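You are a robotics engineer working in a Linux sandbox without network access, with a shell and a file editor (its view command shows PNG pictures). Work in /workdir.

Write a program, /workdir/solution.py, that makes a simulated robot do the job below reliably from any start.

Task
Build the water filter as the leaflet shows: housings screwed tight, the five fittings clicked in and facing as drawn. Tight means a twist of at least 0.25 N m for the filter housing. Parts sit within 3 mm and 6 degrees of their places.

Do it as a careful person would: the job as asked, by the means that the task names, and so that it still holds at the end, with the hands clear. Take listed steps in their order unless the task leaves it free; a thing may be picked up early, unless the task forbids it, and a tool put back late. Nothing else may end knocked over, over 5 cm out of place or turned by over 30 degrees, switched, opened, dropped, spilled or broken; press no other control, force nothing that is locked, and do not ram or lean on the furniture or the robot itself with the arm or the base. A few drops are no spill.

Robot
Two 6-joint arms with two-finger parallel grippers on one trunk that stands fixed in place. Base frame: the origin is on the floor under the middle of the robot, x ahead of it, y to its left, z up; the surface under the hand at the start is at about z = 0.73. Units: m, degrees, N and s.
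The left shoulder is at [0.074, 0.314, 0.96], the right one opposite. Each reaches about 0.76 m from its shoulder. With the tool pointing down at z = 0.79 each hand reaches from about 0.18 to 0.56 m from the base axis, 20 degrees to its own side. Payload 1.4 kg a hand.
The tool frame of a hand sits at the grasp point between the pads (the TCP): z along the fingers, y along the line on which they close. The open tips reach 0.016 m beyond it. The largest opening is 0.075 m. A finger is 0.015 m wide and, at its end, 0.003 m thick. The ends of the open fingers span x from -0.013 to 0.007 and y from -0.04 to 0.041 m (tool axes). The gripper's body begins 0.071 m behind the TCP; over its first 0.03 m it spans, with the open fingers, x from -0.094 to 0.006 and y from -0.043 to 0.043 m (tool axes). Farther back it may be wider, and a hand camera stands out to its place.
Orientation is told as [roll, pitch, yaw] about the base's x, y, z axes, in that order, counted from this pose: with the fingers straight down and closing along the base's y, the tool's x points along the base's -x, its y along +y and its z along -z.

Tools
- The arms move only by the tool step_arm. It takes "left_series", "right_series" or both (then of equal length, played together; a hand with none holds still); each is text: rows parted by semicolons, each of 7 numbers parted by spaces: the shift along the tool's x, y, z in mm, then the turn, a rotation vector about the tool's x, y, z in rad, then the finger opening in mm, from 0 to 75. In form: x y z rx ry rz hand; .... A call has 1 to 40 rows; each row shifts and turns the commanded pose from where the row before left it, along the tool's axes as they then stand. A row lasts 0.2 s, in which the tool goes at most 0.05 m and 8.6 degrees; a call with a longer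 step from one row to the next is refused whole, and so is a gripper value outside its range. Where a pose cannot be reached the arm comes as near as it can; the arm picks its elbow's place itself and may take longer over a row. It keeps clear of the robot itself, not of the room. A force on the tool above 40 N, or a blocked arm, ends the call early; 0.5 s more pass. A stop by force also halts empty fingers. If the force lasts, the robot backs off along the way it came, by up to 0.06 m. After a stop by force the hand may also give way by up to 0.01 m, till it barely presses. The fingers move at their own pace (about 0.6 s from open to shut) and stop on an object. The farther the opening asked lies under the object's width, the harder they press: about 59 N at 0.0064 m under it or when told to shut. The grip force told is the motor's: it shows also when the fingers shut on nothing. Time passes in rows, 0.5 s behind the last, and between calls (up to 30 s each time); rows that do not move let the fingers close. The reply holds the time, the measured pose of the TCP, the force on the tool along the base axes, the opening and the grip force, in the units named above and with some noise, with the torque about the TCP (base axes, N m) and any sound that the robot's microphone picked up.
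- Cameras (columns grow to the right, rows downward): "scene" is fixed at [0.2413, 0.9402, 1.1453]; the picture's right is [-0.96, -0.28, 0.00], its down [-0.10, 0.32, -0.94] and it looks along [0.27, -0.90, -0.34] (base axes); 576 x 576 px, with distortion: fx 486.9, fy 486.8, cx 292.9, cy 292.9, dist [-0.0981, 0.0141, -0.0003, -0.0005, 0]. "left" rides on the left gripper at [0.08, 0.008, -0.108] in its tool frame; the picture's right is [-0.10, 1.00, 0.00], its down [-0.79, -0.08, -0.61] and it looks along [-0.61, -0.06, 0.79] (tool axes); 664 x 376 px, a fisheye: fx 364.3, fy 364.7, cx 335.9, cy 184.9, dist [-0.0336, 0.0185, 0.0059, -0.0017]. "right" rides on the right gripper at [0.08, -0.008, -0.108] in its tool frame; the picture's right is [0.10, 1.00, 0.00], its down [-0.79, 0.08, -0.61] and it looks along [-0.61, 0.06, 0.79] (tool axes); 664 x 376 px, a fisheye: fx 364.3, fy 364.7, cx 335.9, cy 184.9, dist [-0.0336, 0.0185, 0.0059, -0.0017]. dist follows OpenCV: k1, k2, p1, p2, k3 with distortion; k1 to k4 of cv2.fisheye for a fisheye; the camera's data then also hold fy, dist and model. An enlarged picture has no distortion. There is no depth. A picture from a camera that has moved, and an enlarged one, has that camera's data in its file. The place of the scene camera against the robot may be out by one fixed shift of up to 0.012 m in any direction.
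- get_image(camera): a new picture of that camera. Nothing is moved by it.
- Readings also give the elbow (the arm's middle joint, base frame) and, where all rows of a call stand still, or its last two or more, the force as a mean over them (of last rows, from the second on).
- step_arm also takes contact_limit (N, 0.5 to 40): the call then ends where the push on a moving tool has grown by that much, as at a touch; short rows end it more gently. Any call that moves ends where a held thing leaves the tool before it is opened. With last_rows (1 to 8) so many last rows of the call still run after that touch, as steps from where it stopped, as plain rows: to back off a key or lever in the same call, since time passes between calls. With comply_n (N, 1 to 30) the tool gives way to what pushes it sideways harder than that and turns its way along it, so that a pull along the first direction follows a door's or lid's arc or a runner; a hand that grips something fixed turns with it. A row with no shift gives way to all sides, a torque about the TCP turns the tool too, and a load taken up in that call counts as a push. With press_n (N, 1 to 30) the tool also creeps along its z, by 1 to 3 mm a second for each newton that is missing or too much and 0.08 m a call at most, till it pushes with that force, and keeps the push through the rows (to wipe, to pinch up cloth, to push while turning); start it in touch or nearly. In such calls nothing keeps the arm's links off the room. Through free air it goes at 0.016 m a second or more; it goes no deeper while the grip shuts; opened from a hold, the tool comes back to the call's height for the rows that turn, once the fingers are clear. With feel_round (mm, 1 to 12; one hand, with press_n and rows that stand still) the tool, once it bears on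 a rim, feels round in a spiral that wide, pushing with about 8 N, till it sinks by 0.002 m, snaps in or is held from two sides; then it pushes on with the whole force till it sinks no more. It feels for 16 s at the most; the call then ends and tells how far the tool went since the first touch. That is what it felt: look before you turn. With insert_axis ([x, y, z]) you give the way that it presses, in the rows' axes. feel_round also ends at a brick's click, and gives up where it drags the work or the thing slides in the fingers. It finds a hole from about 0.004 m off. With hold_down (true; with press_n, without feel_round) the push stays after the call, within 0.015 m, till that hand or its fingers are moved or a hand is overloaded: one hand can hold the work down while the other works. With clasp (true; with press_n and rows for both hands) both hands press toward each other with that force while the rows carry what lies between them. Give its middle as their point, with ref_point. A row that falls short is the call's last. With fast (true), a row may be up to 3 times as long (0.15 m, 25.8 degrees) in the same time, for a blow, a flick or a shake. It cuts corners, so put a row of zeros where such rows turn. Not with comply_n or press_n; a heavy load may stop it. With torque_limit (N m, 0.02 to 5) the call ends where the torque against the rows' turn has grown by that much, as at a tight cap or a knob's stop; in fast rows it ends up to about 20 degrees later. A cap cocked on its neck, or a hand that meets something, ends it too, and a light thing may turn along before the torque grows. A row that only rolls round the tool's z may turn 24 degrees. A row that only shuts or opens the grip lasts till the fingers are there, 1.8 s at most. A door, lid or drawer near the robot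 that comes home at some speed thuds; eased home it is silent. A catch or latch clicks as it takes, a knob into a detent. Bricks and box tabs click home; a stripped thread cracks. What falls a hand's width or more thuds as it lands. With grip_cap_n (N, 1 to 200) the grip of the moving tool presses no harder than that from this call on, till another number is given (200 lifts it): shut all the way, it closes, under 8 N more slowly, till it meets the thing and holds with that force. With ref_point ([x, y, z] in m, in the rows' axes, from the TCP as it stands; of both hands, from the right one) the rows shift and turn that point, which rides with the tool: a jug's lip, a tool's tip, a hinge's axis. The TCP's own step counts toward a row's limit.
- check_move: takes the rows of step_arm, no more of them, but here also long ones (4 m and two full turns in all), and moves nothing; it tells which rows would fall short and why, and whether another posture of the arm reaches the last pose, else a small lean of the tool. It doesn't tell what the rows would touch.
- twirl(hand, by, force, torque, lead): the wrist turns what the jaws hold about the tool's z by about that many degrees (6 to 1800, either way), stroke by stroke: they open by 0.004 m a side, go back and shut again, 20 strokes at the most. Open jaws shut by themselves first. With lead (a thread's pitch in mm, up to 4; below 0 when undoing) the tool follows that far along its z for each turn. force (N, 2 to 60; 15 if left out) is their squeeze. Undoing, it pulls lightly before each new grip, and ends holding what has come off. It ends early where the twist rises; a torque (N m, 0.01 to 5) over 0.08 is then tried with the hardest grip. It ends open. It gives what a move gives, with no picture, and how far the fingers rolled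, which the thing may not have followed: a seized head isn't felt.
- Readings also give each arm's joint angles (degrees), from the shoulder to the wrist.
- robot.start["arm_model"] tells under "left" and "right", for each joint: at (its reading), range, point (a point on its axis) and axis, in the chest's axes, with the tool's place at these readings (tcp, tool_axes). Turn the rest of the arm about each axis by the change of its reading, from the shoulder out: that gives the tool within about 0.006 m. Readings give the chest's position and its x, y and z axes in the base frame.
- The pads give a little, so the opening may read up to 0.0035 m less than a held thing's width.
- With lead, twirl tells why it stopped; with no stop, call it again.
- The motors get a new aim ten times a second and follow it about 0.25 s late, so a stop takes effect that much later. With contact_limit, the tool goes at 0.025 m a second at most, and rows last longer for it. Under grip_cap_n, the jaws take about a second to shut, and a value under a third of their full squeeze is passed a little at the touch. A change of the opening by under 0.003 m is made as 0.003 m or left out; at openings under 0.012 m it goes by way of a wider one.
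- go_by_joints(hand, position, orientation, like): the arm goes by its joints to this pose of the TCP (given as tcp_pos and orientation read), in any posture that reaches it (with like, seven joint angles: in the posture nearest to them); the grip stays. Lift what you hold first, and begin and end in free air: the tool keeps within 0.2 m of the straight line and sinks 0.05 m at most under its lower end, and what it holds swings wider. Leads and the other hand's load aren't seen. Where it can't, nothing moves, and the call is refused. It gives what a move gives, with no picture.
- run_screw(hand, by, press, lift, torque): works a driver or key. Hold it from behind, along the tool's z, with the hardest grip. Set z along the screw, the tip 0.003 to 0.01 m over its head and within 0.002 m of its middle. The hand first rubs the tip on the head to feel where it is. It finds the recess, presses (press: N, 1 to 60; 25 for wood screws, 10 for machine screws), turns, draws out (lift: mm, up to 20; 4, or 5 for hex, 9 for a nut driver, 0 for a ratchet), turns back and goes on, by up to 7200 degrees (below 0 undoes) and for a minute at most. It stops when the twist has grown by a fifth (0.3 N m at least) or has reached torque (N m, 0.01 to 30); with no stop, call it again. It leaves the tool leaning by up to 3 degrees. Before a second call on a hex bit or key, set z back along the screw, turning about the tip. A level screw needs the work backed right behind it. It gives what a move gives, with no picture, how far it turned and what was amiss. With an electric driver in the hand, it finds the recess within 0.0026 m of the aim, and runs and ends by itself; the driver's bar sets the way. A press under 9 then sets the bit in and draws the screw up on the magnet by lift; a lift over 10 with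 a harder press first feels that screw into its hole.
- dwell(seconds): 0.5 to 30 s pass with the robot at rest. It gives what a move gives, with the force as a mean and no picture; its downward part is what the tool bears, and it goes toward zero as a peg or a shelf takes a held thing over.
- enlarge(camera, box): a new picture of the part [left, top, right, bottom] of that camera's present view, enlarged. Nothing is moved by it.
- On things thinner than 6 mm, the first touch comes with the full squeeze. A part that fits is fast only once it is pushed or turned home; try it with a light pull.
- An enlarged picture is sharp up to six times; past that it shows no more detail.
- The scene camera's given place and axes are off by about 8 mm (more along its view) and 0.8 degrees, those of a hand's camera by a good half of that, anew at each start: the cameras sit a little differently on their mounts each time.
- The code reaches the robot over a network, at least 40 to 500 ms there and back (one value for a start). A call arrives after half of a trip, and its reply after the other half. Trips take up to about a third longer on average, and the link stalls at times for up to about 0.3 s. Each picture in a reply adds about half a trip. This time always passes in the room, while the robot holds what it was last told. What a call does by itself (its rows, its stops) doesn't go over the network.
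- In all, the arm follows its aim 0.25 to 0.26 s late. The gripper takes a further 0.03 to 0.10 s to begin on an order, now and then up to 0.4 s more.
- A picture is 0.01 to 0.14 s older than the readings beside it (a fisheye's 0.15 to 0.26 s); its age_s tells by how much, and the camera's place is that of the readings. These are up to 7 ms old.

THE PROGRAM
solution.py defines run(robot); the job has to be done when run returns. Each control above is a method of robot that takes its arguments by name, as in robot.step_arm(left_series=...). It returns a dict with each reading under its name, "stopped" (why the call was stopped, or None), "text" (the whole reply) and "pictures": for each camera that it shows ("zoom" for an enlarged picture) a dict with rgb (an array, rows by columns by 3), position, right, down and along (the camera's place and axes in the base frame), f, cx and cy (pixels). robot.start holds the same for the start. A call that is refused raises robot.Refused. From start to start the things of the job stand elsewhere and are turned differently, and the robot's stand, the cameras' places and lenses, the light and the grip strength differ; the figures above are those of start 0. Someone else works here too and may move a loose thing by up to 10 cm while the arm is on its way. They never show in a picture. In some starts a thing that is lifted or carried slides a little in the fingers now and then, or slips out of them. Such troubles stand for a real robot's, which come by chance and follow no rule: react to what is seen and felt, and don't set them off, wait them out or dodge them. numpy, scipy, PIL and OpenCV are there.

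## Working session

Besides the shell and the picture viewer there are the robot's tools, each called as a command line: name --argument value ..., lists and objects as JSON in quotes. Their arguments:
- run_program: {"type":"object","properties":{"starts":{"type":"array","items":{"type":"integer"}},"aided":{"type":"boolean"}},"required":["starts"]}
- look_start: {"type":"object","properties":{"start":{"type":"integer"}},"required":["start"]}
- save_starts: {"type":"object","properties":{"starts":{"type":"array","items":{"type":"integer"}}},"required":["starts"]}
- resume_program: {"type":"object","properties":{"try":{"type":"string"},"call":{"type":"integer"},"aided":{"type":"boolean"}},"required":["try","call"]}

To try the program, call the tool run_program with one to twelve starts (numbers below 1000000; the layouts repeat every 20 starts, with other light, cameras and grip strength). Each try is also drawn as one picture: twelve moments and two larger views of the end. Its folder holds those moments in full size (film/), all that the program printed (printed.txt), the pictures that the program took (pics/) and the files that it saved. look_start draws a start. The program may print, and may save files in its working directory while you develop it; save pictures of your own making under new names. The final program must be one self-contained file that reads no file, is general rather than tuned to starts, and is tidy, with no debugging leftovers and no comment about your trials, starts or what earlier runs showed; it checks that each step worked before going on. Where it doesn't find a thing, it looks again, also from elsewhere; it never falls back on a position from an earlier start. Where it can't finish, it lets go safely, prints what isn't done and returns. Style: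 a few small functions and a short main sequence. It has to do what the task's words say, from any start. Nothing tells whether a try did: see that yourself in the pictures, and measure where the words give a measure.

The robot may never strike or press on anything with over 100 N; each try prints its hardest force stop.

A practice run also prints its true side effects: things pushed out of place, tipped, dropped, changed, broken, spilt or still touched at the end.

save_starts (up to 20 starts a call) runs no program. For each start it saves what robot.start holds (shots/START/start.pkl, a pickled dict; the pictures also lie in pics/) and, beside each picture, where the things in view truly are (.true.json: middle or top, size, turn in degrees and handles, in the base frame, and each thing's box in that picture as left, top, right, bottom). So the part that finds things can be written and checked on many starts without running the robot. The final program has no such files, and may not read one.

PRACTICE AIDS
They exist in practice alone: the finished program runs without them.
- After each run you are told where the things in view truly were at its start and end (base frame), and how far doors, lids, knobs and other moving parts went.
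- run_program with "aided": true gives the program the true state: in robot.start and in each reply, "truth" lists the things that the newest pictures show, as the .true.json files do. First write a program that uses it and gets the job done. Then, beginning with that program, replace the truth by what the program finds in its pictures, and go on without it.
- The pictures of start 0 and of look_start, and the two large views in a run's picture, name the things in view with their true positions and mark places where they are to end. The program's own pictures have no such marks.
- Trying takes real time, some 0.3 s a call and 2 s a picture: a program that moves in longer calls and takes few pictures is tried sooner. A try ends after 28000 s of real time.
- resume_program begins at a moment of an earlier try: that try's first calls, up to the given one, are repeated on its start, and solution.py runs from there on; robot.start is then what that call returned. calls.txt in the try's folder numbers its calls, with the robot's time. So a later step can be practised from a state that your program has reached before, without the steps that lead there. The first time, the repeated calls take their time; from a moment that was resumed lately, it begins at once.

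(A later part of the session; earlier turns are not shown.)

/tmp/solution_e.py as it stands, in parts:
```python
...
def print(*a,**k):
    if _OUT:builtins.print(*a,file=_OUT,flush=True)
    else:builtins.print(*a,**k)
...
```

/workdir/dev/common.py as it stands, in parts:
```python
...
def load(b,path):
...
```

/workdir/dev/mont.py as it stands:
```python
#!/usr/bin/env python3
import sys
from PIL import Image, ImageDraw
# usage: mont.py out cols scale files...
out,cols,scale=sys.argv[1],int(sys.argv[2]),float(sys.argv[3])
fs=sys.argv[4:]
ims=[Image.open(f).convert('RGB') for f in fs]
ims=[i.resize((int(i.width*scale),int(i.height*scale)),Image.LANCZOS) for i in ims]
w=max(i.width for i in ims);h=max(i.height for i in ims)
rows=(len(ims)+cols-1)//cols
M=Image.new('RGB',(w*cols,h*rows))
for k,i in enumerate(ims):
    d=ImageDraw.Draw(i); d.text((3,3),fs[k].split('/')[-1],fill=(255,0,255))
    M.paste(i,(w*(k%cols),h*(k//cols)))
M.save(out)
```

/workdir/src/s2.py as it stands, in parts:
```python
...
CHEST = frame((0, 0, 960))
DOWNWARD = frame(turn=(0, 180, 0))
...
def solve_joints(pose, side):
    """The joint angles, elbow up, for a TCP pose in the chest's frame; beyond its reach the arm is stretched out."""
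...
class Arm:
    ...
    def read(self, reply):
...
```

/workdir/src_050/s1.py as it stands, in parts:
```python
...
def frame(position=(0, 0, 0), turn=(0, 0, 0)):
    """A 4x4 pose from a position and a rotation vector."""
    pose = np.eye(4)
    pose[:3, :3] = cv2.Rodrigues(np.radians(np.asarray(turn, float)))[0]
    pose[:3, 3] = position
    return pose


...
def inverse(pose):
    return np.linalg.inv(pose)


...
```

```bash
cd /workdir && grep -A75 "STEP fit_housing_housing1" runs/052_start60/out.txt | cut -c1-200; ls runs/052_start49/v06[5-9]*
```

```text
STEP fit_housing_housing1 call 262 t648 cpu120
HOLD housing 1 right z 94 lean 69 head 10 spin 50 mark -9.2
 265 seize b0.85 [-5.3 -2.5 -4.4] housing 1 0.81 d[3.2 0.7 0.6] at[67.2 -380.0 -30.7 0.1 0.4 0.0] T62,-380,36/-90.0/0 w75.0
 274 take b0.30 [-0.1 -0.8 -0.5] housing 1 0.97 d[-2.4 1.1 -2.7] at[54.7 -376.8 1.0 0.6 3.8 -0.1] T56,-381,66/-90.0/2 w53.9
  eye [-106.4 219.2 152.5]
 278 bring b0.83 [-0.8 -3.1 -1.3] [-0.1 0.7 0.0] housing 1 0.85 d[1.1 -0.1 -1.3] at[28.4 81.1 123.1 -1.0 1.9 50.1] T30,79,188/-40.0/0 0.94 0.56 w53.9
 286 bring b0.81 [0.2 -2.5 -0.7] [-0.3 0.2 0.2] housing 1 0.91 d[0.1 -0.0 1.7] at[34.5 84.2 39.6 1.3 -1.8 49.8] T34,81,104/-40.0/2 0.77 0.56 w53.9
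 289 enter b0.80 [1.9 -2.7 -0.7] [-0.2 0.1 0.2] housing 1 0.88 d[0.1 -0.0 -0.0] at[34.9 84.5 23.1 -0.1 -0.2 49.8] T36,84,88/-40.0/1 0.65 0.23 w53.9
    rub 291 [0.8 1.1 1.5 0.6 0.0 -0.2]
    rub 292 [0.6 1.2 1.5 0.9 -0.2 -0.3]
 298 enter b0.78 [0.3 -0.7 -0.9] [-0.2 0.0 0.2] housing 1 0.88 d[0.1 0.4 -0.5] at[34.5 83.8 23.6 0.2 0.2 50.0] T34,83,88/-40.0/0 0.86 0.26 w53.9
    rub 303 [-0.9 2.5 1.9 0.2 0.6 -0.1]
    rub 304 [-1.1 2.3 1.7 1.0 0.2 -0.2]
    rub 305 [-1.2 2.2 2.0 1.2 0.2 -0.5]
 312 enter b0.81 [0.1 0.7 0.0] [-0.2 0.1 0.2] housing 1 0.88 d[1.2 -0.4 -1.1] at[35.6 80.7 20.7 -0.6 0.3 49.7] T36,81,86/-40.0/1 0.83 0.23 w53.7
    rub 314 [-2.3 2.5 1.3 0.3 0.2 0.0]
    rub 315 [-2.4 2.8 1.6 0.9 -0.1 -0.3]
    rub 316 [-2.7 2.4 1.9 1.2 -0.2 -0.4]
 321 enter b0.86 [3.1 -2.7 -2.2] [2.7 1.9 0.7] housing 1 0.80 d[-1.8 0.2 2.8] at[33.9 85.4 13.1 0.6 0.1 49.6] T32,85,78/-40.0/0 0.55 0.15 w53.7
    rub 326 [-0.1 2.0 3.7 0.5 0.3 0.1]
    rub 327 [-0.5 1.3 3.9 0.7 -0.0 -0.1]
    rub 328 [-4.2 1.4 1.5 0.5 0.5 -0.2]
 333 enter b0.87 [5.4 -1.1 -0.9] [8.7 2.8 0.7] housing 1 0.77 d[-1.3 -0.2 3.0] at[33.4 85.9 13.6 0.4 -0.0 50.0] T26,84,78/-40.0/0 0.63 0.15 w53.7
    rub 335 [-1.0 1.0 1.1 0.5 0.3 -0.0]
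    rub 336 [-1.2 0.9 1.4 0.9 -0.0 -0.3]
 341 enter b0.86 [3.1 0.7 -1.2] [4.5 1.9 0.5] housing 1 0.82 d[-1.1 -0.1 2.1] at[33.3 86.2 13.7 0.6 0.0 50.3] T24,84,78/-39.0/0 0.57 0.14 w53.7
    rub 352 [-4.3 2.9 2.0 0.1 1.2 0.3]
    rub 353 [-4.3 2.8 2.0 0.4 1.1 0.3]
    rub 354 [-4.6 2.8 1.7 0.8 0.9 -0.2]
    rub 355 [-4.9 2.9 1.9 1.4 0.6 -0.5]
 360 enter b0.87 [5.9 0.2 -0.5] [9.6 2.4 1.2] housing 1 0.80 d[-0.6 -1.1 1.3] at[33.0 86.6 14.0 0.3 -0.1 49.3] T18,84,78/-39.0/0 0.53 0.12 w53.7
    rub 362 [-1.7 2.9 1.7 -0.1 0.4 0.1]
    rub 363 [-2.0 2.7 1.7 0.5 0.1 -0.1]
    rub 364 [-2.5 2.3 1.6 1.3 -0.3 -0.5]
 370 enter b0.90 [6.1 0.5 -0.5] [9.4 3.3 0.3] housing 1 0.81 d[-1.4 -0.1 2.5] at[32.9 87.2 14.1 0.5 -0.1 50.6] T12,83,78/-37.0/0 0.32 0.09 w53.7
    rub 381 [-2.4 3.7 1.6 0.1 0.8 0.4]
    rub 382 [-2.4 3.6 1.9 0.6 0.5 0.1]
    rub 383 [-2.9 3.5 2.4 1.4 0.1 -0.2]
    rub 384 [-3.0 3.7 2.2 1.5 0.0 -0.3]
 389 enter b0.89 [4.9 -0.2 -0.3] [5.2 1.2 0.0] housing 1 0.81 d[-0.6 -0.6 1.0] at[33.1 87.2 14.4 0.4 -0.1 49.8] T10,83,78/-37.0/0 0.25 0.03 w53.7
    rub 391 [-1.5 3.1 1.5 0.1 0.2 0.1]
    rub 392 [-1.2 3.2 1.9 0.3 0.1 0.0]
    rub 393 [-1.3 2.5 1.9 1.1 -0.3 -0.2]
    rub 394 [-1.6 2.8 1.9 1.3 -0.5 -0.6]
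 399 enter b0.86 [4.8 -0.1 -0.8] [6.4 1.6 -0.2] housing 1 0.77 d[-0.9 0.1 1.8] at[32.9 87.3 13.9 0.6 0.1 49.8] T6,82,78/-36.0/0 0.36 0.00 w53.7
  # 400 stopped in row 11 (right hand): the arm was blocked; the commanded pos {'stopped in row 11 (right hand)': 'the arm was blocked; the commanded pose is now the measured one'}
Trying again: the right arm was held up (stopped in row 11 (right hand): the arm was blocked; the commanded pose is now the measured one).
  # 409  {'heard': 'thud, thud'}
 410 put_back b0.00 [-0.0 -0.0 -0.0] housing 1 0.48 d[4.7 0.9 0.1] at[88.5 -393.7 7.0 -1.1 -1.5 -2.5] T96,-389,80/-79.0/48 w53.5
    ~ 421 sink 10 [5.3 -1.8 6.4] M -0.03 w53.5
    push 425 -4 [13.4 -3.3 16.8 -1.0 -5.4 -0.2]
    push 429 -8 [12.3 -2.8 15.9 -1.0 -4.9 -0.2]
 435 leave b0.00 [0.0 0.0 0.0] housing 1 0.00 d[0.0 0.0 0.0] at[67.0 -379.1 -30.7 0.0 0.0 -0.0] T102,-383,-3/-82.0/90 w68.4
HOLD housing 1 right z 94 lean 62 head 10 spin 50 mark -6.8
 444 seize b0.64 [7.9 0.0 1.3] housing 1 0.00 d[-0.3 -0.3 0.2] at[66.7 -379.4 -30.6 0.0 -0.0 -0.0] T102,-383,-3/-82.0/90 w75.0
Trying again: the housing 1 is not where it was.
 455 look_round b0.28 [0.0 0.0 0.0] w75.0
 457 look_round b0.34 [0.0 0.0 0.0] w75.0
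 459 look_round b0.41 [0.0 0.0 0.0] w75.0
 461 look_round b0.28 [0.0 0.0 0.0] w75.0
 463 look_round b0.33 [0.0 0.0 0.0] w75.0
 466 look_round b0.18 [0.0 0.0 0.0] w75.0
 468 look_round b0.20 [0.0 0.0 0.0] w75.0
 470 look_round b0.10 [0.0 0.0 0.0] w75.0
 472 look_round b0.16 [0.0 0.0 0.0] w75.0
 474 look_round b0.23 [0.0 0.0 0.0] w75.0
  found housing 1 0.27 NO
  found housing 1 0.30 NO
  found housing 1 0.37 NO
 477 look_round b0.24 [0.0 0.0 0.0] w75.0
 479 look_round b0.53 [-17.2 21.7 -0.6] w75.0
 481 look_round b0.56 [-1.8 1.2 -0.1] w75.0
 483 look_round b0.31 [0.0 0.0 0.0] w75.0
 486 look_round b0.17 [0.0 0.0 0.0] w75.0
 488 look_round b0.01 [0.0 0.0 0.0] w75.0
 490 look_round b0.09 [0.0 0.0 0.0] w75.0
runs/052_start49/v0652_brace_seize_l.jpg
runs/052_start49/v0658_brace_take_l.jpg
runs/052_start49/v0662_brace_bring_l.jpg
runs/052_start49/v0662_brace_bring_r.jpg
runs/052_start49/v0665_brace_enter_l.jpg
runs/052_start49/v0665_brace_enter_r.jpg
runs/052_start49/v0675_brace_enter_l.jpg
runs/052_start49/v0675_brace_enter_r.jpg
runs/052_start49/v0691_brace_leave_l.jpg
```

```bash
cd /workdir && grep -A32 "STEP fit_housing_housing3" runs/052_start48/out.txt | cut -c1-200; echo; for d in runs/05[02]*; do awk -v d=${d##*/} '/^STEP/{on=($2~/fit_housing/)} on&&/rub/{r=$5} on&&/push/{p=$6} on&&/ leave /{print d,"rub",r,"push",p,$12,$13,$14,$15,$16,$17,$18,$19}' $d/out.txt; done | cut -c1-150
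```

```text
STEP fit_housing_housing3 call 315 t738 cpu131
HOLD housing 3 right z 94 lean 69 head -0 spin 60 mark -9.1
 318 seize b0.27 [2.9 -1.2 0.6] housing 3 0.57 d[-0.9 0.2 -0.6] at[62.7 -381.1 -31.7 -0.3 0.4 0.0] T62,-380,36/-90.0/0 w75.0
 326 take b0.00 [0.0 -0.0 0.0] housing 3 0.59 d[0.8 -0.3 0.3] at[54.5 -380.4 -6.4 -0.0 1.6 -0.0] T56,-380,63/-90.0/2 w53.7
  eye [-122.1 247.1 174.5]
 330 bring b0.79 [7.9 -5.0 4.8] [0.3 0.5 0.6] housing 3 0.85 d[-0.4 -0.0 0.4] at[41.4 76.7 125.9 -0.0 0.3 59.2] T34,84,195/-30.0/2 0.86 0.00 w53.7
 335 bring b0.81 [-2.9 3.3 1.0] [0.2 -0.2 -0.2] housing 3 0.88 d[-0.3 0.2 -0.6] at[31.5 87.0 42.0 -0.1 1.0 60.3] T30,90,110/-30.0/1 0.78 0.00 w53.7
 338 enter b0.81 [-0.4 1.0 0.6] [0.1 0.0 0.0] housing 3 0.83 d[0.1 -0.1 -0.1] at[34.5 84.6 21.2 -0.0 0.2 60.1] T32,87,89/-30.0/1 0.48 0.00 w53.7
    rub 340 [-3.5 1.3 -0.1 0.2 0.4 0.2]
    push 344 -5 [-3.4 2.0 1.6 0.2 0.1 0.1]
 348 leave b0.00 [0.0 0.0 0.0] housing 3 0.36 d[0.0 0.0 0.0] at[34.5 85.0 12.0 0.0 0.0 60.0] T28,89,80/-30.0/1 w68.6
Trying again: the housing 3 is not on its thread.
HOLD housing 3 left z 94 lean 69 head -90 spin 60 mark -0.9
 358 seize b0.89 [0.5 -0.4 -0.3] housing 3 0.66 d[-0.6 0.2 -0.0] at[33.9 85.2 12.0 -3.0 -1.5 60.0] T28,89,80/-30.0/1 w75.0
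 364 take b0.95 [0.4 0.7 0.2] housing 3 0.91 d[0.4 -0.4 -5.9] at[25.7 89.0 44.0 0.4 0.7 59.9] T26,89,110/-30.0/0 w53.2
  eye [-85.6 -92.1 79.3]
 368 bring b0.82 [0.8 -1.4 1.4] [-3.3 2.7 -1.9] housing 3 0.93 d[-0.1 0.1 0.1] at[28.2 84.9 125.7 0.8 0.8 59.8] T28,86,192/-30.0/0 0.36 0.87 w53.2
 374 bring b0.83 [0.5 1.9 -0.9] [0.7 0.6 0.6] housing 3 0.91 d[-0.1 -0.1 0.3] at[34.0 87.7 38.8 0.1 0.2 59.8] T34,88,105/-30.0/0 0.95 0.98 w53.2
 377 enter b0.86 [-0.6 -2.4 -0.3] [0.1 0.0 0.1] housing 3 0.84 d[-0.4 -0.0 0.7] at[31.8 86.1 18.4 0.1 0.6 60.2] T32,86,85/-29.0/0 0.92 0.97 w53.2
    rub 379 [-1.1 -0.6 -0.3 0.0 -0.0 0.1]
    push 382 -5 [-0.6 0.3 1.6 -0.1 0.1 -0.1]
 386 leave b0.88 [0.6 0.9 -0.6] housing 3 0.81 d[-0.1 0.1 0.6] at[34.4 85.1 12.6 0.4 0.2 60.0] T34,86,78/-28.0/0 w68.2
STEP tighten_housing3 call 387 t914 cpu147
STROKE left 46 35 -65
 390 tighten b0.92 [0.8 0.5 0.5] housing 3 0.77 d[-0.1 0.0 0.0] at[34.3 85.1 12.6 0.6 0.7 60.0] T34,86,78/-28.0/0 0.97 0.96 w68.2
    ~ 394 swing -65 [-0.6 -2.8 2.0] M 0.14 w53.9
    ~ 399 swing -65 [-0.9 -1.9 1.4] M 0.14 w54.3
    ~ 405 swing -65 [-1.0 -1.7 1.5] M 0.06 w54.3
    ~ 411 swing -65 [-1.5 -1.2 0.5] M 0.09 w53.9
    ~ 417 swing -65 [-1.4 -1.0 1.3] M 0.06 w54.6
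    ~ 422 swing -65 [-0.8 -1.8 1.3] M 0.11 w53.7
    ~ 427 swing -65 [-0.9 -1.3 2.7] M 0.06 w54.6
    ~ 433 swing -65 [-1.4 -1.7 0.1] M 0.1 w53.9

050_start32 rub -0.4 push 1.0 0.3] at[34.5 85.0 12.3 -0.2 0.3 60.0] T34,86,78/-30.0/0
050_start32 rub -0.1 push 1.9 -0.1] at[34.4 -0.0 11.9 0.2 0.7 80.0] T34,1,78/-13.0/0
050_start32 rub -0.5 push 1.2 -0.1] at[34.1 -85.0 11.9 -0.3 0.4 10.0] T34,-85,78/-79.0/0
050_start33 rub 0.1 push 1.5 0.3] at[34.5 85.0 12.3 -0.6 0.2 60.0] T34,85,78/-31.0/0
050_start33 rub -1.0 push 1.0 0.2] at[34.4 0.1 12.2 0.1 -0.2 90.0] T34,0,78/-1.0/0
050_start33 rub -0.5 push 1.0 -0.1] at[34.2 -85.2 11.9 -0.2 0.6 10.0] T32,-86,78/-80.0/0
050_start34 rub -1.4 push 0.3 1.0] at[34.3 84.9 13.0 0.0 0.4 60.0] T34,85,78/-30.0/0
050_start34 rub -1.0 push 1.0 0.4] at[34.5 -0.1 12.4 0.5 -0.5 90.0] T34,0,78/-1.0/0
050_start34 rub 0.1 push 1.8 -0.0] at[34.7 -85.3 12.0 -0.2 0.4 -0.0] T34,-85,78/-92.0/0
050_start35 rub -0.2 push 1.8 0.4] at[34.5 85.0 12.4 1.3 1.1 60.0] T28,84,79/-30.0/3
050_start35 rub -0.7 push 1.7 0.3] at[34.4 -0.1 12.3 0.4 0.9 90.0] T34,0,78/-2.0/0
050_start35 rub 0.2 push 2.7 -0.5] at[34.7 -84.7 11.5 -1.3 -1.3 10.0] T20,-88,79/-82.0/2
050_start36 rub -0.3 push 1.3 0.5] at[34.5 85.0 12.5 0.1 0.5 60.0] T34,85,78/-29.0/0
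050_start36 rub -0.9 push 0.9 -0.2] at[34.6 0.0 11.8 0.4 0.5 90.0] T34,0,78/-3.0/0
050_start36 rub -0.0 push 2.0 -0.1] at[34.4 -85.0 11.9 -0.5 -0.7 0.0] T30,-85,79/-89.0/2
050_start37 rub -0.5 push 2.0 0.9] at[34.4 84.9 12.9 -0.2 0.3 60.0] T34,85,78/-30.0/0
050_start37 rub -0.2 push 1.5 1.3] at[34.4 -0.2 13.3 0.1 0.3 90.0] T34,0,78/-1.0/0
050_start37 rub -0.3 push 1.6 -0.1] at[34.0 -84.8 11.9 -0.4 0.3 -0.0] T32,-86,78/-91.0/0
050_start38 rub -0.6 push 0.9 0.2] at[34.5 85.0 12.2 0.4 0.5 60.0] T34,85,78/-31.0/0
050_start38 rub -1.4 push 0.2 0.3] at[34.6 -0.1 12.3 1.0 -0.3 90.0] T34,0,78/-2.0/0
050_start38 rub -0.4 push 0.9 -0.2] at[34.4 -85.1 11.8 0.1 0.7 0.0] T34,-85,78/-91.0/0
050_start39 rub 0.0 push 1.8 0.3] at[34.5 85.1 12.3 -0.5 0.5 60.0] T34,85,78/-30.0/0
050_start39 rub -1.0 push 0.4 0.1] at[34.4 0.2 12.1 0.4 -0.5 90.0] T34,1,78/-1.0/0
050_start39 rub -0.6 push 1.3 -0.2] at[34.4 -85.1 11.8 -0.1 0.5 10.0] T34,-84,78/-78.0/0
050_start40 rub -0.6 push 1.1 0.0] at[34.5 85.0 12.0 -0.4 0.5 60.0] T34,85,78/-30.0/0
050_start40 rub -0.7 push 1.2 0.0] at[34.4 -0.2 12.0 0.1 0.4 80.0] T34,0,78/-11.0/0
050_start40 rub -0.5 push 1.6 -0.0] at[34.3 -85.1 12.0 -0.3 0.6 10.0] T34,-85,78/-80.0/0
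050_start41 rub -0.0 push 1.5 -0.8] at[34.7 85.4 11.2 -1.5 1.5 60.0] T32,86,78/-30.0/0
050_start41 rub -0.3 push 1.1 1.1] at[34.3 -0.2 13.1 0.1 0.3 90.0] T34,0,78/-2.0/0
050_start41 rub -0.3 push 1.3 -0.1] at[34.3 -85.1 11.9 -0.5 0.5 -0.0] T34,-85,78/-92.0/0
050_start42 rub -0.6 push 0.8 1.0] at[34.5 84.9 13.0 -0.1 0.5 60.0] T34,86,78/-30.0/0
050_start42 rub -0.1 push 1.5 0.7] at[34.4 -0.1 12.7 0.1 0.7 90.0] T36,1,78/-1.0/0
050_start42 rub -0.6 push 1.2 0.1] at[34.4 -85.1 12.1 -0.5 0.8 10.0] T34,-85,78/-79.0/0
050_start43 rub -0.2 push 1.1 0.8] at[34.4 85.0 12.8 -0.3 0.7 60.0] T34,85,78/-30.0/0
050_start43 rub -0.4 push 1.4 0.2] at[34.5 0.1 12.2 0.5 -0.6 90.0] T34,0,78/-1.0/0
050_start43 rub -0.4 push 1.4 -0.4] at[34.4 -85.1 11.6 -0.3 0.8 -0.0] T34,-85,78/-89.0/0
052_start45 rub -0.1 push 1.6 0.9] at[34.5 84.9 12.9 -0.1 0.5 60.0] T34,85,78/-30.0/0
052_start45 rub -0.7 push 0.8 0.4] at[34.5 0.0 12.4 0.4 -0.9 90.0] T34,0,78/-1.0/0
052_start45 rub -0.2 push 1.4 -0.1] at[34.4 -85.1 11.9 -0.7 0.9 -0.0] T34,-85,78/-91.0/0
052_start46 rub -1.1 push 1.1 0.1] at[34.5 85.1 12.1 -0.5 0.8 60.0] T34,85,78/-30.0/0
052_start46 rub -0.4 push 1.3 0.8] at[34.4 -0.1 12.8 0.0 0.6 90.0] T34,0,78/-1.0/0
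052_start46 rub -0.5 push 1.5 -0.7] at[34.5 -85.3 11.3 -1.2 1.7 -0.0] T34,-85,78/-90.0/0
052_start47 rub -0.5 push 0.7 -0.2] at[34.6 85.1 11.8 -0.3 0.8 60.0] T34,85,78/-29.0/0
052_start47 rub -0.3 push 1.4 0.5] at[34.6 -0.2 12.5 0.3 0.9 90.0] T34,1,78/-2.0/0
052_start47 rub -1.2 push 0.7 -0.5] at[34.7 -85.2 11.5 -0.1 1.1 10.0] T34,-84,78/-79.0/0
052_start48 rub -0.1 push 1.6 0.0] at[34.5 85.0 12.0 0.0 0.0 60.0] T28,89,80/-30.0/1
052_start48 rub -0.3 push 1.6 0.6] at[34.4 85.1 12.6 0.4 0.2 60.0] T34,86,78/-28.0/0
052_start48 rub -0.6 push 1.0 0.5] at[34.3 -0.0 12.5 -0.3 0.8 90.0] T34,1,78/-1.0/0
052_start48 rub -0.9 push 1.1 0.1] at[34.6 -85.0 12.1 -0.6 0.9 -0.0] T34,-84,78/-89.0/0
052_start49 rub 0.1 push 2.1 0.6] at[34.5 85.0 12.6 -0.0 0.9 60.0] T34,86,78/-30.0/0
052_start49 rub -0.5 push 0.7 0.8] at[34.4 -0.1 12.8 0.3 0.6 90.0] T34,1,78/-1.0/0
052_start49 rub -1.2 push 0.7 -0.1] at[34.5 -85.1 11.9 -0.4 0.9 -0.0] T34,-84,78/-90.0/0
052_start50 rub 0.1 push 1.6 0.8] at[34.4 85.0 12.8 -0.1 0.5 60.0] T34,85,78/-30.0/0
052_start50 rub -1.1 push 0.7 -1.2] at[34.8 0.5 10.8 -0.8 3.1 90.0] T36,0,78/-1.0/0
052_start50 rub -0.4 push 1.2 -1.1] at[35.0 -84.9 10.9 -1.5 1.8 -0.0] T34,-85,78/-90.0/0
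052_start51 rub -0.7 push 1.5 0.6] at[34.5 85.1 12.6 0.0 0.9 60.0] T34,85,78/-30.0/0
052_start51 rub -0.6 push 1.0 1.1] at[34.4 -0.1 13.1 0.2 0.7 90.0] T34,0,78/-1.0/0
052_start51 rub -0.8 push 1.3 -0.1] at[34.5 -85.2 11.9 -0.4 0.9 -0.0] T32,-85,78/-90.0/0
052_start55 rub -1.0 push 0.8 -0.1] at[34.4 85.2 11.9 -0.7 0.8 50.0] T34,85,78/-40.0/0
052_start55 rub -0.7 push 1.0 0.5] at[34.0 -0.2 12.5 0.3 0.9 80.0] T34,0,78/-15.0/0
052_start55 rub -0.2 push 1.2 0.1] at[34.0 -85.1 12.1 -0.1 0.4 10.0] T34,-86,78/-79.0/0
052_start56 rub -0.3 push 1.4 0.4] at[34.5 85.0 12.4 -0.1 0.8 60.0] T34,85,78/-30.0/0
052_start56 rub 0.1 push 1.6 0.7] at[34.5 -0.0 12.7 -0.0 0.3 90.0] T34,0,78/0.0/0
052_start56 rub -0.6 push 1.1 0.3] at[34.4 -85.2 12.3 -0.2 0.8 -0.0] T34,-85,78/-90.0/0
052_start60 rub 1.9 push 15.9 0.0] at[67.0 -379.1 -30.7 0.0 0.0 -0.0] T102,-383,-3/-82.0/90
052_start62 rub -0.9 push 0.8 0.2] at[34.4 85.2 12.2 0.9 2.1 60.0] T34,85,78/-30.0/0
052_start62 rub -0.1 push 1.5 0.8] at[34.4 -0.1 12.8 -0.0 0.5 90.0] T34,0,78/-1.0/0
052_start62 rub -0.8 push 1.2 -0.1] at[34.4 -85.1 11.9 -0.3 0.6 -0.0] T34,-85,78/-90.0/0
```

```bash
cd /workdir && python3 dev/mont.py /tmp/m.png 2 0.6 runs/052_start49/v0691* runs/052_start49/v0675*l.jpg $(ls runs/052_start50/*brace_leave* runs/052_start51/*brace_leave*); grep -h " leave .* brace" runs/05[02]*/out.txt | cut -c1-150
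```

```text
 737 leave b1.00 [-2.9 1.9 -11.9] brace 0.95 d[-0.3 0.1 0.5] at[34.2 0.1 123.9 0.0 -0.1 -0.1] T34,1,129/-90.0/0 w41.9
 729 leave b1.00 [0.3 2.2 -0.3] brace 0.90 d[0.2 -0.2 0.1] at[34.7 -0.2 123.5 0.1 0.2 0.2] T34,-2,129/-90.0/0 w42.1
 740 leave b1.00 [-0.1 0.9 -1.6] brace 0.89 d[-0.1 0.1 -0.6] at[34.4 0.1 122.8 0.1 -0.0 0.2] T34,1,129/-90.0/0 w42.2
 738 leave b1.00 [-1.5 2.3 -2.2] brace 0.87 d[0.8 -0.3 -0.9] at[35.3 -0.3 122.5 0.1 0.2 0.2] T30,-5,129/-93.0/0 w41.8
 722 leave b1.00 [-8.5 2.2 -5.0] brace 0.96 d[0.6 0.2 -0.1] at[35.1 0.2 123.3 0.3 -0.5 0.3] T34,0,129/-90.0/0 w42.1
 720 leave b1.00 [1.1 2.3 -0.2] brace 0.98 d[-0.4 -0.1 0.8] at[34.1 -0.1 124.2 0.1 -0.0 0.2] T34,-1,129/-90.0/0 w42.2
 715 leave b1.00 [1.0 1.3 -0.7] brace 0.99 d[0.7 -0.1 -0.0] at[35.2 -0.1 123.4 0.1 0.2 -0.3] T34,-1,129/-91.0/0 w42.0
 729 leave b1.00 [1.1 1.7 -0.6] brace 0.80 d[-0.2 -0.0 -0.2] at[34.3 -0.0 123.2 -0.2 0.1 -0.1] T34,0,129/-90.0/0 w42.0
 723 leave b1.00 [-0.5 0.1 -0.7] brace 0.92 d[0.4 -0.0 -0.7] at[34.9 -0.0 122.7 -0.1 0.2 0.3] T34,-1,129/-90.0/0 w42.0
 711 leave b1.00 [-0.1 1.2 -1.9] brace 0.99 d[-0.1 -0.0 -0.7] at[34.4 -0.0 122.7 -0.0 -0.1 0.2] T34,0,129/-90.0/0 w42.0
 720 leave b1.00 [-0.4 0.3 -0.7] brace 0.96 d[0.0 -0.0 -0.2] at[34.5 -0.0 123.2 -0.1 -0.0 0.4] T36,0,129/-90.0/0 w42.2
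 810 leave b1.00 [0.4 2.9 -2.2] brace 0.93 d[-0.2 -0.2 -0.6] at[34.3 -0.2 122.8 0.2 -0.1 0.3] T36,1,129/-90.0/0 w42.1
 675 leave b1.00 [-0.3 1.0 -1.1] brace 0.98 d[0.3 -0.2 -0.4] at[34.8 -0.2 123.0 0.1 0.2 0.2] T34,-1,129/-90.0/0 w42.1
 655 leave b1.00 [0.8 1.2 -0.5] brace 0.86 d[0.2 0.0 -0.3] at[34.7 0.0 123.1 -0.1 0.0 0.1] T34,0,129/-90.0/0 w42.2
 688 leave b1.00 [-0.7 -0.0 -0.9] brace 0.91 d[0.8 -0.1 -0.8] at[35.3 -0.1 122.6 0.1 0.4 -0.1] T34,0,129/-90.0/0 w42.1
 774 leave b1.00 [1.3 2.3 -0.6] brace 0.98 d[0.3 -0.1 0.2] at[34.8 -0.1 123.6 0.3 -0.0 0.0] T34,1,129/-90.0/0 w42.0
 691 leave b0.57 [-4.4 -33.3 2.1] brace 0.32 d[-0.0 -0.0 0.7] at[34.5 -0.0 124.1 0.1 0.0 -2.7] T36,1,129/-90.0/0 w42.1
 660 leave b1.00 [-0.2 1.6 -0.9] brace 0.98 d[0.4 -0.3 -0.1] at[34.9 -0.3 123.3 0.2 0.4 0.2] T36,-1,129/-90.0/0 w42.0
 718 leave b1.00 [0.3 1.0 -0.4] brace 0.86 d[0.1 -0.0 -0.0] at[34.6 -0.0 123.4 0.1 0.1 0.1] T32,-1,129/-91.0/0 w42.0
 714 leave b1.00 [0.4 2.6 -1.2] brace 0.98 d[0.1 -0.2 -0.2] at[34.6 -0.2 123.2 -0.0 0.2 0.1] T34,-1,129/-90.0/0 w42.0
 699 leave b1.00 [-10.0 2.2 -7.7] brace 0.96 d[0.4 0.1 0.4] at[34.9 0.1 123.8 0.5 1.4 -0.0] T34,1,129/-90.0/0 w42.2
 718 leave b1.00 [0.5 2.6 -0.4] brace 0.87 d[-0.3 -0.2 0.5] at[34.2 -0.2 123.9 0.2 -0.3 0.2] T34,0,129/-90.0/0 w42.1
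```

View /tmp/m.png

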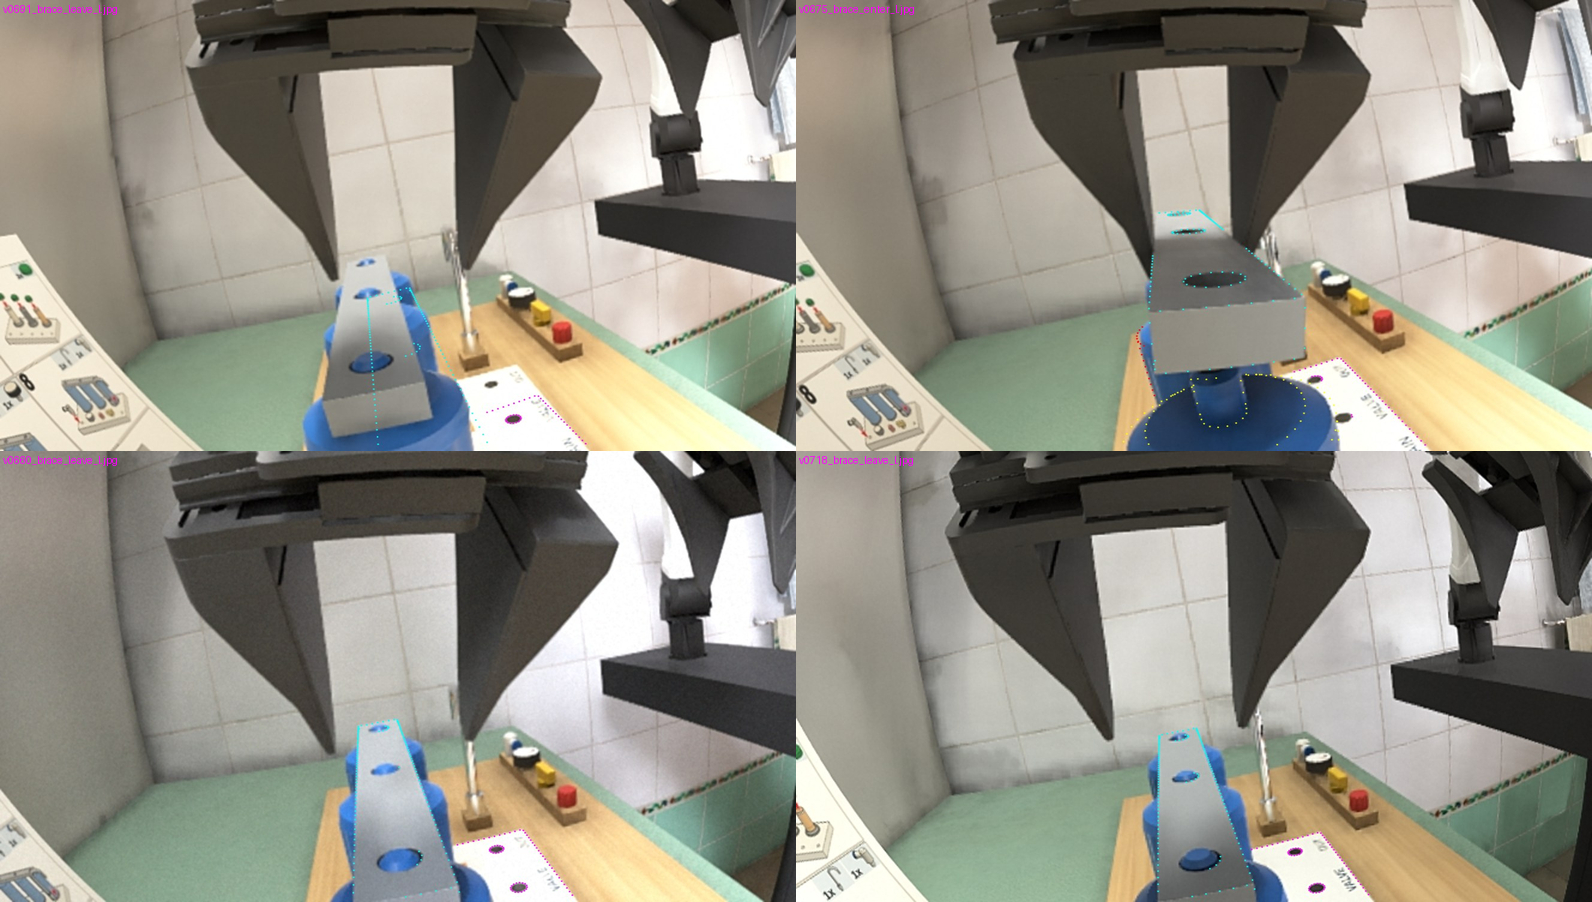

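```bash
cd /workdir && export OMP_NUM_THREADS=1 && cat > /tmp/a.py <<'E'
import re
exec(open('/workdir/dev/ob.py').read())
def motors(r,name,side):
    told = frame(np.multiply(r[f"{name}_tcp_pos"], 1000))
    told[:3, :3] = Rotation.from_euler("xyz", r[f"{name}_orientation"], degrees=True).as_matrix()
    return solve_joints(inverse(CHEST) @ told @ DOWNWARD, side)
for d,a,b in(('052_start49',660,691),('052_start56',680,699)):
  for e in pickle.load(open('runs/%s/log.pkl'%d,'rb')):
    if a<=e['n']<=b and e['call']!='get_image':
        r=e['r'];print(e['n'],len(e['args'].get('left_series','').split(';')),r['left_tcp_pos'],r['left_orientation'],np.array(r['left_joint angles']),motors(r,'left',1).round(1),r['left_ft_force'])
  obs=[o for o in pickle.load(open('runs/%s/obs.pkl'%d,'rb')) if o['parts'][:1]==['brace']]
  for o in obs:
    x=o['st']['arms'][0];y=o['after']['arms'][0];print(o['tag'],o['st']['n'],x['errors'][:12].round(1),x['errors'][18:].round(1),'|',(y['errors']-x['errors']).round(1)[:12])
E
python3 /tmp/a.py
```

```text
660 1 [0.562, 0.0996, 0.9276] [2.3, -42.1, -90.8] [ 13.8  59.4   0.   31.2  75.1  50.  -70.8] [ 13.7  59.4  31.1  75.2  49.9 -70.9] [6.5, -0.8, 1.0]
663 10 [0.5668, 0.0982, 0.9374] [5.8, -43.0, -92.5] [ 13.7  55.9   0.   36.3  70.2  49.8 -69.9] [ 13.7  55.9  36.2  70.3  49.8 -70. ] [0.2, -0.6, -0.1]
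666 9 [0.5667, 0.0992, 0.9258] [5.8, -42.9, -92.7] [ 13.6  55.1   0.   40.4  67.3  49.8 -70.4] [ 13.6  55.1  40.4  67.2  49.8 -70.4] [2.1, 0.9, 0.4]
667 12 [0.5642, 0.1011, 0.919] [4.3, -42.7, -91.6] [ 13.5  55.4   0.   41.1  67.4  49.8 -70.5] [ 13.5  55.4  41.2  67.3  49.7 -70.5] [-5.9, 0.5, -0.1]
668 12 [0.5634, 0.1005, 0.9192] [4.6, -42.8, -91.8] [ 13.6  54.6   0.   42.6  66.4  49.7 -70.4] [ 13.5  54.6  42.6  66.3  49.7 -70.4] [3.0, -2.3, 2.9]
669 4 [0.5623, 0.0983, 0.92] [4.8, -43.0, -92.2] [ 13.7  54.2   0.   43.2  65.9  49.5 -70.4] [ 13.7  54.2  43.2  65.9  49.5 -70.4] [11.6, -1.6, 2.7]
670 4 [0.5623, 0.0982, 0.9198] [4.7, -43.0, -92.2] [ 13.8  54.3   0.   43.1  66.   49.5 -70.4] [ 13.7  54.4  42.9  66.2  49.5 -70.5] [4.3, -0.1, 1.2]
671 4 [0.5622, 0.0984, 0.9196] [4.8, -43.0, -92.2] [ 13.7  54.1   0.   43.5  65.7  49.5 -70.4] [ 13.7  54.1  43.5  65.8  49.5 -70.4] [6.6, -1.1, 2.5]
672 7 [0.5601, 0.0988, 0.9268] [3.8, -42.9, -91.5] [ 13.8  54.9   0.   40.2  69.   49.5 -70.4] [ 13.7  54.9  40.3  68.9  49.5 -70.4] [5.6, -0.6, 0.8]
673 10 [0.5655, 0.0994, 0.9287] [4.6, -42.9, -91.7] [ 13.6  56.3   0.   37.2  69.9  49.7 -70.2] [ 13.6  56.2  37.5  69.7  49.6 -70.2] [-10.6, 1.1, -2.8]
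676 8 [0.5681, 0.099, 0.9218] [4.4, -42.9, -91.5] [ 13.6  57.2   0.   37.2  69.1  49.7 -70.1] [ 13.5  57.2  37.2  69.1  49.6 -70.1] [-5.5, 1.7, -1.4]
677 9 [0.5669, 0.0998, 0.9224] [4.2, -42.9, -91.3] [ 13.5  56.8   0.   37.7  69.1  49.5 -70.2] [ 13.5  56.8  37.8  69.   49.6 -70.1] [-9.1, 1.8, -2.7]
678 9 [0.5667, 0.1002, 0.92] [3.3, -42.7, -90.8] [ 13.5  57.9   0.   36.1  70.4  49.6 -70.2] [ 13.5  58.1  35.7  70.6  49.6 -70.3] [-11.2, 1.1, -2.4]
679 10 [0.5673, 0.1003, 0.9184] [3.8, -43.1, -91.1] [ 13.4  57.2   0.   37.9  68.9  49.3 -70.3] [ 13.3  57.2  38.   68.8  49.3 -70.3] [-9.7, 1.6, -3.8]
680 10 [0.5687, 0.0995, 0.928] [5.6, -43.0, -92.5] [ 13.5  56.2   0.   37.7  68.8  49.6 -70.3] [ 13.5  56.4  37.4  69.   49.6 -70.5] [-5.2, 0.7, -1.1]
681 9 [0.5696, 0.1001, 0.9288] [5.4, -43.0, -92.1] [ 13.5  56.7   0.   36.6  69.4  49.7 -70.1] [ 13.4  56.9  36.3  69.6  49.7 -70.2] [-1.0, 0.4, -0.1]
682 9 [0.5687, 0.0999, 0.9215] [4.3, -42.9, -91.1] [ 13.5  57.    0.   37.6  68.7  49.7 -69.8] [ 13.4  57.1  37.4  68.8  49.7 -69.8] [2.0, 0.8, 0.5]
683 12 [0.5683, 0.1012, 0.9114] [4.7, -41.9, -91.8] [ 13.6  56.6   0.   40.3  66.8  50.6 -70.5] [ 13.6  56.6  40.4  66.8  50.6 -70.6] [1.1, -2.3, 0.4]
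684 4 [0.5676, 0.0985, 0.9119] [4.8, -42.1, -92.1] [ 13.9  56.6   0.   40.3  66.7  50.4 -70.5] [ 13.8  56.5  40.6  66.5  50.4 -70.5] [0.8, 0.3, -0.1]
685 11 [0.5686, 0.0994, 0.9014] [-1.2, -42.5, -87.6] [ 13.3  66.1   0.   24.   77.3  49.  -70. ] [ 13.3  66.5  23.4  77.7  49.  -70.1] [9.6, -0.8, 3.0]
686 4 [0.5768, 0.0956, 0.9119] [2.9, -43.4, -90.5] [ 13.5  65.2   0.   24.1  75.2  48.8 -70.1] [ 13.5  65.   24.4  74.9  48.9 -70. ] [6.3, -1.1, 3.3]
687 4 [0.5766, 0.0949, 0.9105] [2.6, -43.4, -90.4] [ 13.5  65.7   0.   23.3  75.6  48.8 -70. ] [ 13.5  65.8  23.2  75.6  48.8 -70. ] [-6.3, 1.0, -1.4]
688 4 [0.5783, 0.0943, 0.9135] [3.6, -43.6, -91.1] [ 13.6  65.2   0.   23.7  74.9  48.8 -70. ] [ 13.5  65.1  23.9  74.8  48.8 -70. ] [-1.1, -0.2, 1.1]
689 7 [0.578, 0.0945, 0.9133] [3.6, -43.6, -91.1] [ 13.5  64.9   0.   24.4  74.5  48.8 -70. ] [ 13.5  64.7  24.8  74.3  48.8 -70. ] [-2.4, 1.4, -0.3]
690 12 [0.5687, 0.126, 0.9523] [4.9, -44.2, -92.3] [ 10.2  60.4   0.   24.2  81.2  47.4 -74.5] [ 10.2  60.6  23.8  81.5  47.4 -74.6] [6.3, -1.0, 1.2]
seize 651 [-548.5  -58.8 -775.7    0.2   -1.     1.     0.2    0.3   -0.6   -4.4   -1.8   -2.3] [ 0. -0. -0. -0.  0. -0.] | [ 0.4  0.7 -0.3  0.   0.  -0.   0.  -0.   0.1  0.  -0.   0. ]
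take 657 [-548.   -58.1 -776.     0.3   -1.     1.     0.2    0.3   -0.6   -4.4   -1.9   -2.3] [-0.  0.  0.  0. -0.  0.] | [ 0.4  0.  -0.1  0.   0.   0.  -0.  -0.   0.   0.  -0.   0. ]
bring 660 [-547.7  -58.1 -776.1    0.3   -1.     1.     0.2    0.3   -0.6   -4.4   -1.9   -2.3] [-0.  0. -0.  0. -0.  0.] | [-0.1  3.9  0.  -0.   0.  -0.   0.  -0.   0.   0.  -0.   0. ]
enter 663 [-547.8  -54.2 -776.1    0.3   -1.     1.     0.2    0.2   -0.5   -4.4   -1.9   -2.3] [ 0.   0.4  0.3  0.2 -0.1 -0. ] | [ 0.  -1.4  0.  -0.   0.  -0.1 -0.   0.  -0.   0.  -0.  -0. ]
enter 673 [-547.8  -55.6 -776.1    0.3   -1.     0.9    0.2    0.3   -0.6   -4.4   -1.9   -2.3] [-0.   0.1  0.1  0.1 -0.1 -0. ] | [-0.3  1.6 -0.   0.  -0.  -0.3  0.  -0.   0.   0.  -0.   0. ]
leave 690 [-548.1  -54.  -776.1    0.3   -1.     0.7    0.2    0.2   -0.6   -4.4   -1.9   -2.3] [-0.  0.  0.  0. -0.  0.] | [-6.2 -4.6 -0.   0.   0.  -2.4 -0.  -0.  -0.   0.  -0.   0. ]
680 12 [0.5682, 0.1003, 0.9241] [11.8, -46.2, -102.5] [ 12.2  53.8   0.   44.7  65.   45.  -78.3] [ 12.2  53.9  44.5  65.1  45.  -78.3] [-2.0, -1.2, 1.3]
681 12 [0.5673, 0.101, 0.924] [12.2, -46.2, -102.8] [ 12.2  53.1   0.   46.   64.2  45.  -78.4] [ 12.2  53.   46.1  64.1  45.  -78.4] [-4.3, -1.6, 0.4]
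682 4 [0.5666, 0.0986, 0.9245] [12.4, -46.4, -103.3] [ 12.4  52.9   0.   46.3  64.   44.7 -78.5] [ 12.4  53.   46.1  64.1  44.7 -78.5] [0.1, 0.8, 0.5]
683 7 [0.5638, 0.0993, 0.9304] [11.2, -46.4, -102.4] [ 12.4  53.5   0.   43.7  66.8  44.7 -78.5] [ 12.4  53.4  44.   66.7  44.7 -78.5] [-5.3, 0.8, -3.1]
684 10 [0.5677, 0.0996, 0.9348] [12.0, -46.2, -102.8] [ 12.4  54.    0.   41.8  67.5  45.  -78.3] [ 12.3  54.2  41.5  67.7  44.9 -78.4] [7.5, -0.2, 0.8]
687 8 [0.5697, 0.0988, 0.9276] [11.3, -46.3, -102.5] [ 12.3  55.8   0.   39.9  68.2  44.8 -78.6] [ 12.3  55.9  39.9  68.3  44.8 -78.7] [3.3, 0.8, -0.2]
688 10 [0.5716, 0.0998, 0.9315] [12.5, -46.4, -103.1] [ 12.2  55.1   0.   40.7  67.3  44.7 -78.5] [ 12.1  55.1  40.7  67.3  44.7 -78.5] [1.3, 0.7, 0.5]
689 9 [0.572, 0.099, 0.9308] [12.7, -46.5, -103.5] [ 12.2  55.3   0.   40.6  67.3  44.6 -78.7] [ 12.2  55.3  40.5  67.4  44.6 -78.8] [2.8, -0.1, 1.0]
690 9 [0.5718, 0.0992, 0.9274] [12.0, -46.5, -103.0] [ 12.2  55.8   0.   40.2  67.6  44.5 -78.7] [ 12.2  55.9  40.   67.7  44.6 -78.8] [2.7, -0.4, 0.6]
691 12 [0.5721, 0.1001, 0.9156] [11.5, -45.7, -102.5] [ 12.3  55.8   0.   42.6  65.5  45.5 -78.6] [ 12.3  55.9  42.5  65.6  45.4 -78.7] [-2.5, -3.4, 1.0]
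692 4 [0.5713, 0.0972, 0.9158] [11.7, -45.9, -103.0] [ 12.6  55.7   0.   42.9  65.2  45.2 -78.6] [ 12.5  55.8  42.6  65.4  45.2 -78.8] [-1.0, -0.1, -1.0]
693 10 [0.5759, 0.0988, 0.9159] [8.2, -47.3, -99.9] [ 11.9  62.7   0.   29.4  73.8  43.7 -78.4] [ 11.9  62.5  29.9  73.6  43.8 -78.4] [8.1, -0.7, 3.7]
694 4 [0.5762, 0.0967, 0.9165] [8.7, -47.4, -100.5] [ 12.1  62.5   0.   29.9  73.3  43.7 -78.5] [ 12.1  62.4  30.   73.2  43.7 -78.4] [2.8, -0.8, 2.4]
695 4 [0.5767, 0.0969, 0.9166] [9.3, -47.4, -100.9] [ 12.1  61.9   0.   31.1  72.4  43.7 -78.5] [ 12.   61.6  31.7  71.9  43.7 -78.4] [-5.2, 1.3, -2.2]
696 4 [0.5756, 0.0975, 0.9165] [9.8, -47.4, -101.3] [ 12.1  60.    0.   34.9  70.1  43.7 -78.5] [ 12.   60.   34.8  70.2  43.7 -78.5] [-11.1, 1.1, -2.8]
697 7 [0.5768, 0.0972, 0.9182] [10.0, -47.4, -101.4] [ 12.   60.6   0.   33.3  70.9  43.7 -78.4] [ 12.   60.6  33.4  70.8  43.7 -78.4] [-5.1, -0.4, -1.1]
698 12 [0.5714, 0.1272, 0.9654] [12.7, -48.0, -103.3] [  8.7  59.5   0.   24.7  82.1  42.2 -83. ] [  8.6  59.3  25.2  81.8  42.2 -82.9] [0.1, 0.0, 0.5]
seize 663 [-553.   -58.4 -771.2   -0.3   -0.7   -0.1    0.3    0.3   -0.3   -4.8    3.7    5.9] [ 0. -0. -0.  0.  0. -0.] | [-0.  -0.   0.1  0.   0.   0.  -0.   0.   0.1 -0.  -0.  -0. ]
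take 670 [-553.1  -58.5 -771.1   -0.3   -0.7   -0.1    0.3    0.3   -0.3   -4.8    3.6    5.9] [-0.1 -0.   0.  -0.  -0.  -0. ] | [ 0.1 -0.1  0.   0.   0.   0.  -0.   0.   0.  -0.  -0.  -0. ]
bring 673 [-553.   -58.5 -771.1   -0.3   -0.7   -0.     0.3    0.3   -0.2   -4.8    3.6    5.9] [-0. -0.  0. -0. -0.  0.] | [ 0.  0.  0. -0.  0.  0. -0. -0.  0.  0.  0.  0.]
enter 676 [-553.   -58.5 -771.1   -0.3   -0.7   -0.     0.3    0.2   -0.2   -4.8    3.6    5.9] [-0.1  0.2  0.1  0.1  0.   0. ] | [ 0.1 -0.   0.1 -0.   0.   0.  -0.  -0.   0.  -0.   0.  -0. ]
enter 684 [-552.9  -58.6 -771.    -0.3   -0.7   -0.     0.3    0.2   -0.2   -4.8    3.6    5.9] [-0.1  0.1  0.  -0.   0.  -0. ] | [ 0.  -0.   0.1 -0.   0.   0.   0.  -0.   0.  -0.   0.  -0. ]
leave 698 [-552.9  -58.6 -771.    -0.3   -0.7   -0.     0.3    0.2   -0.2   -4.9    3.6    5.9] [-0.  0.  0. -0. -0.  0.] | [-9.6 -1.3  0.  -0.   0.   0.5  0.   0.  -0.   0.  -0.  -0. ]
```

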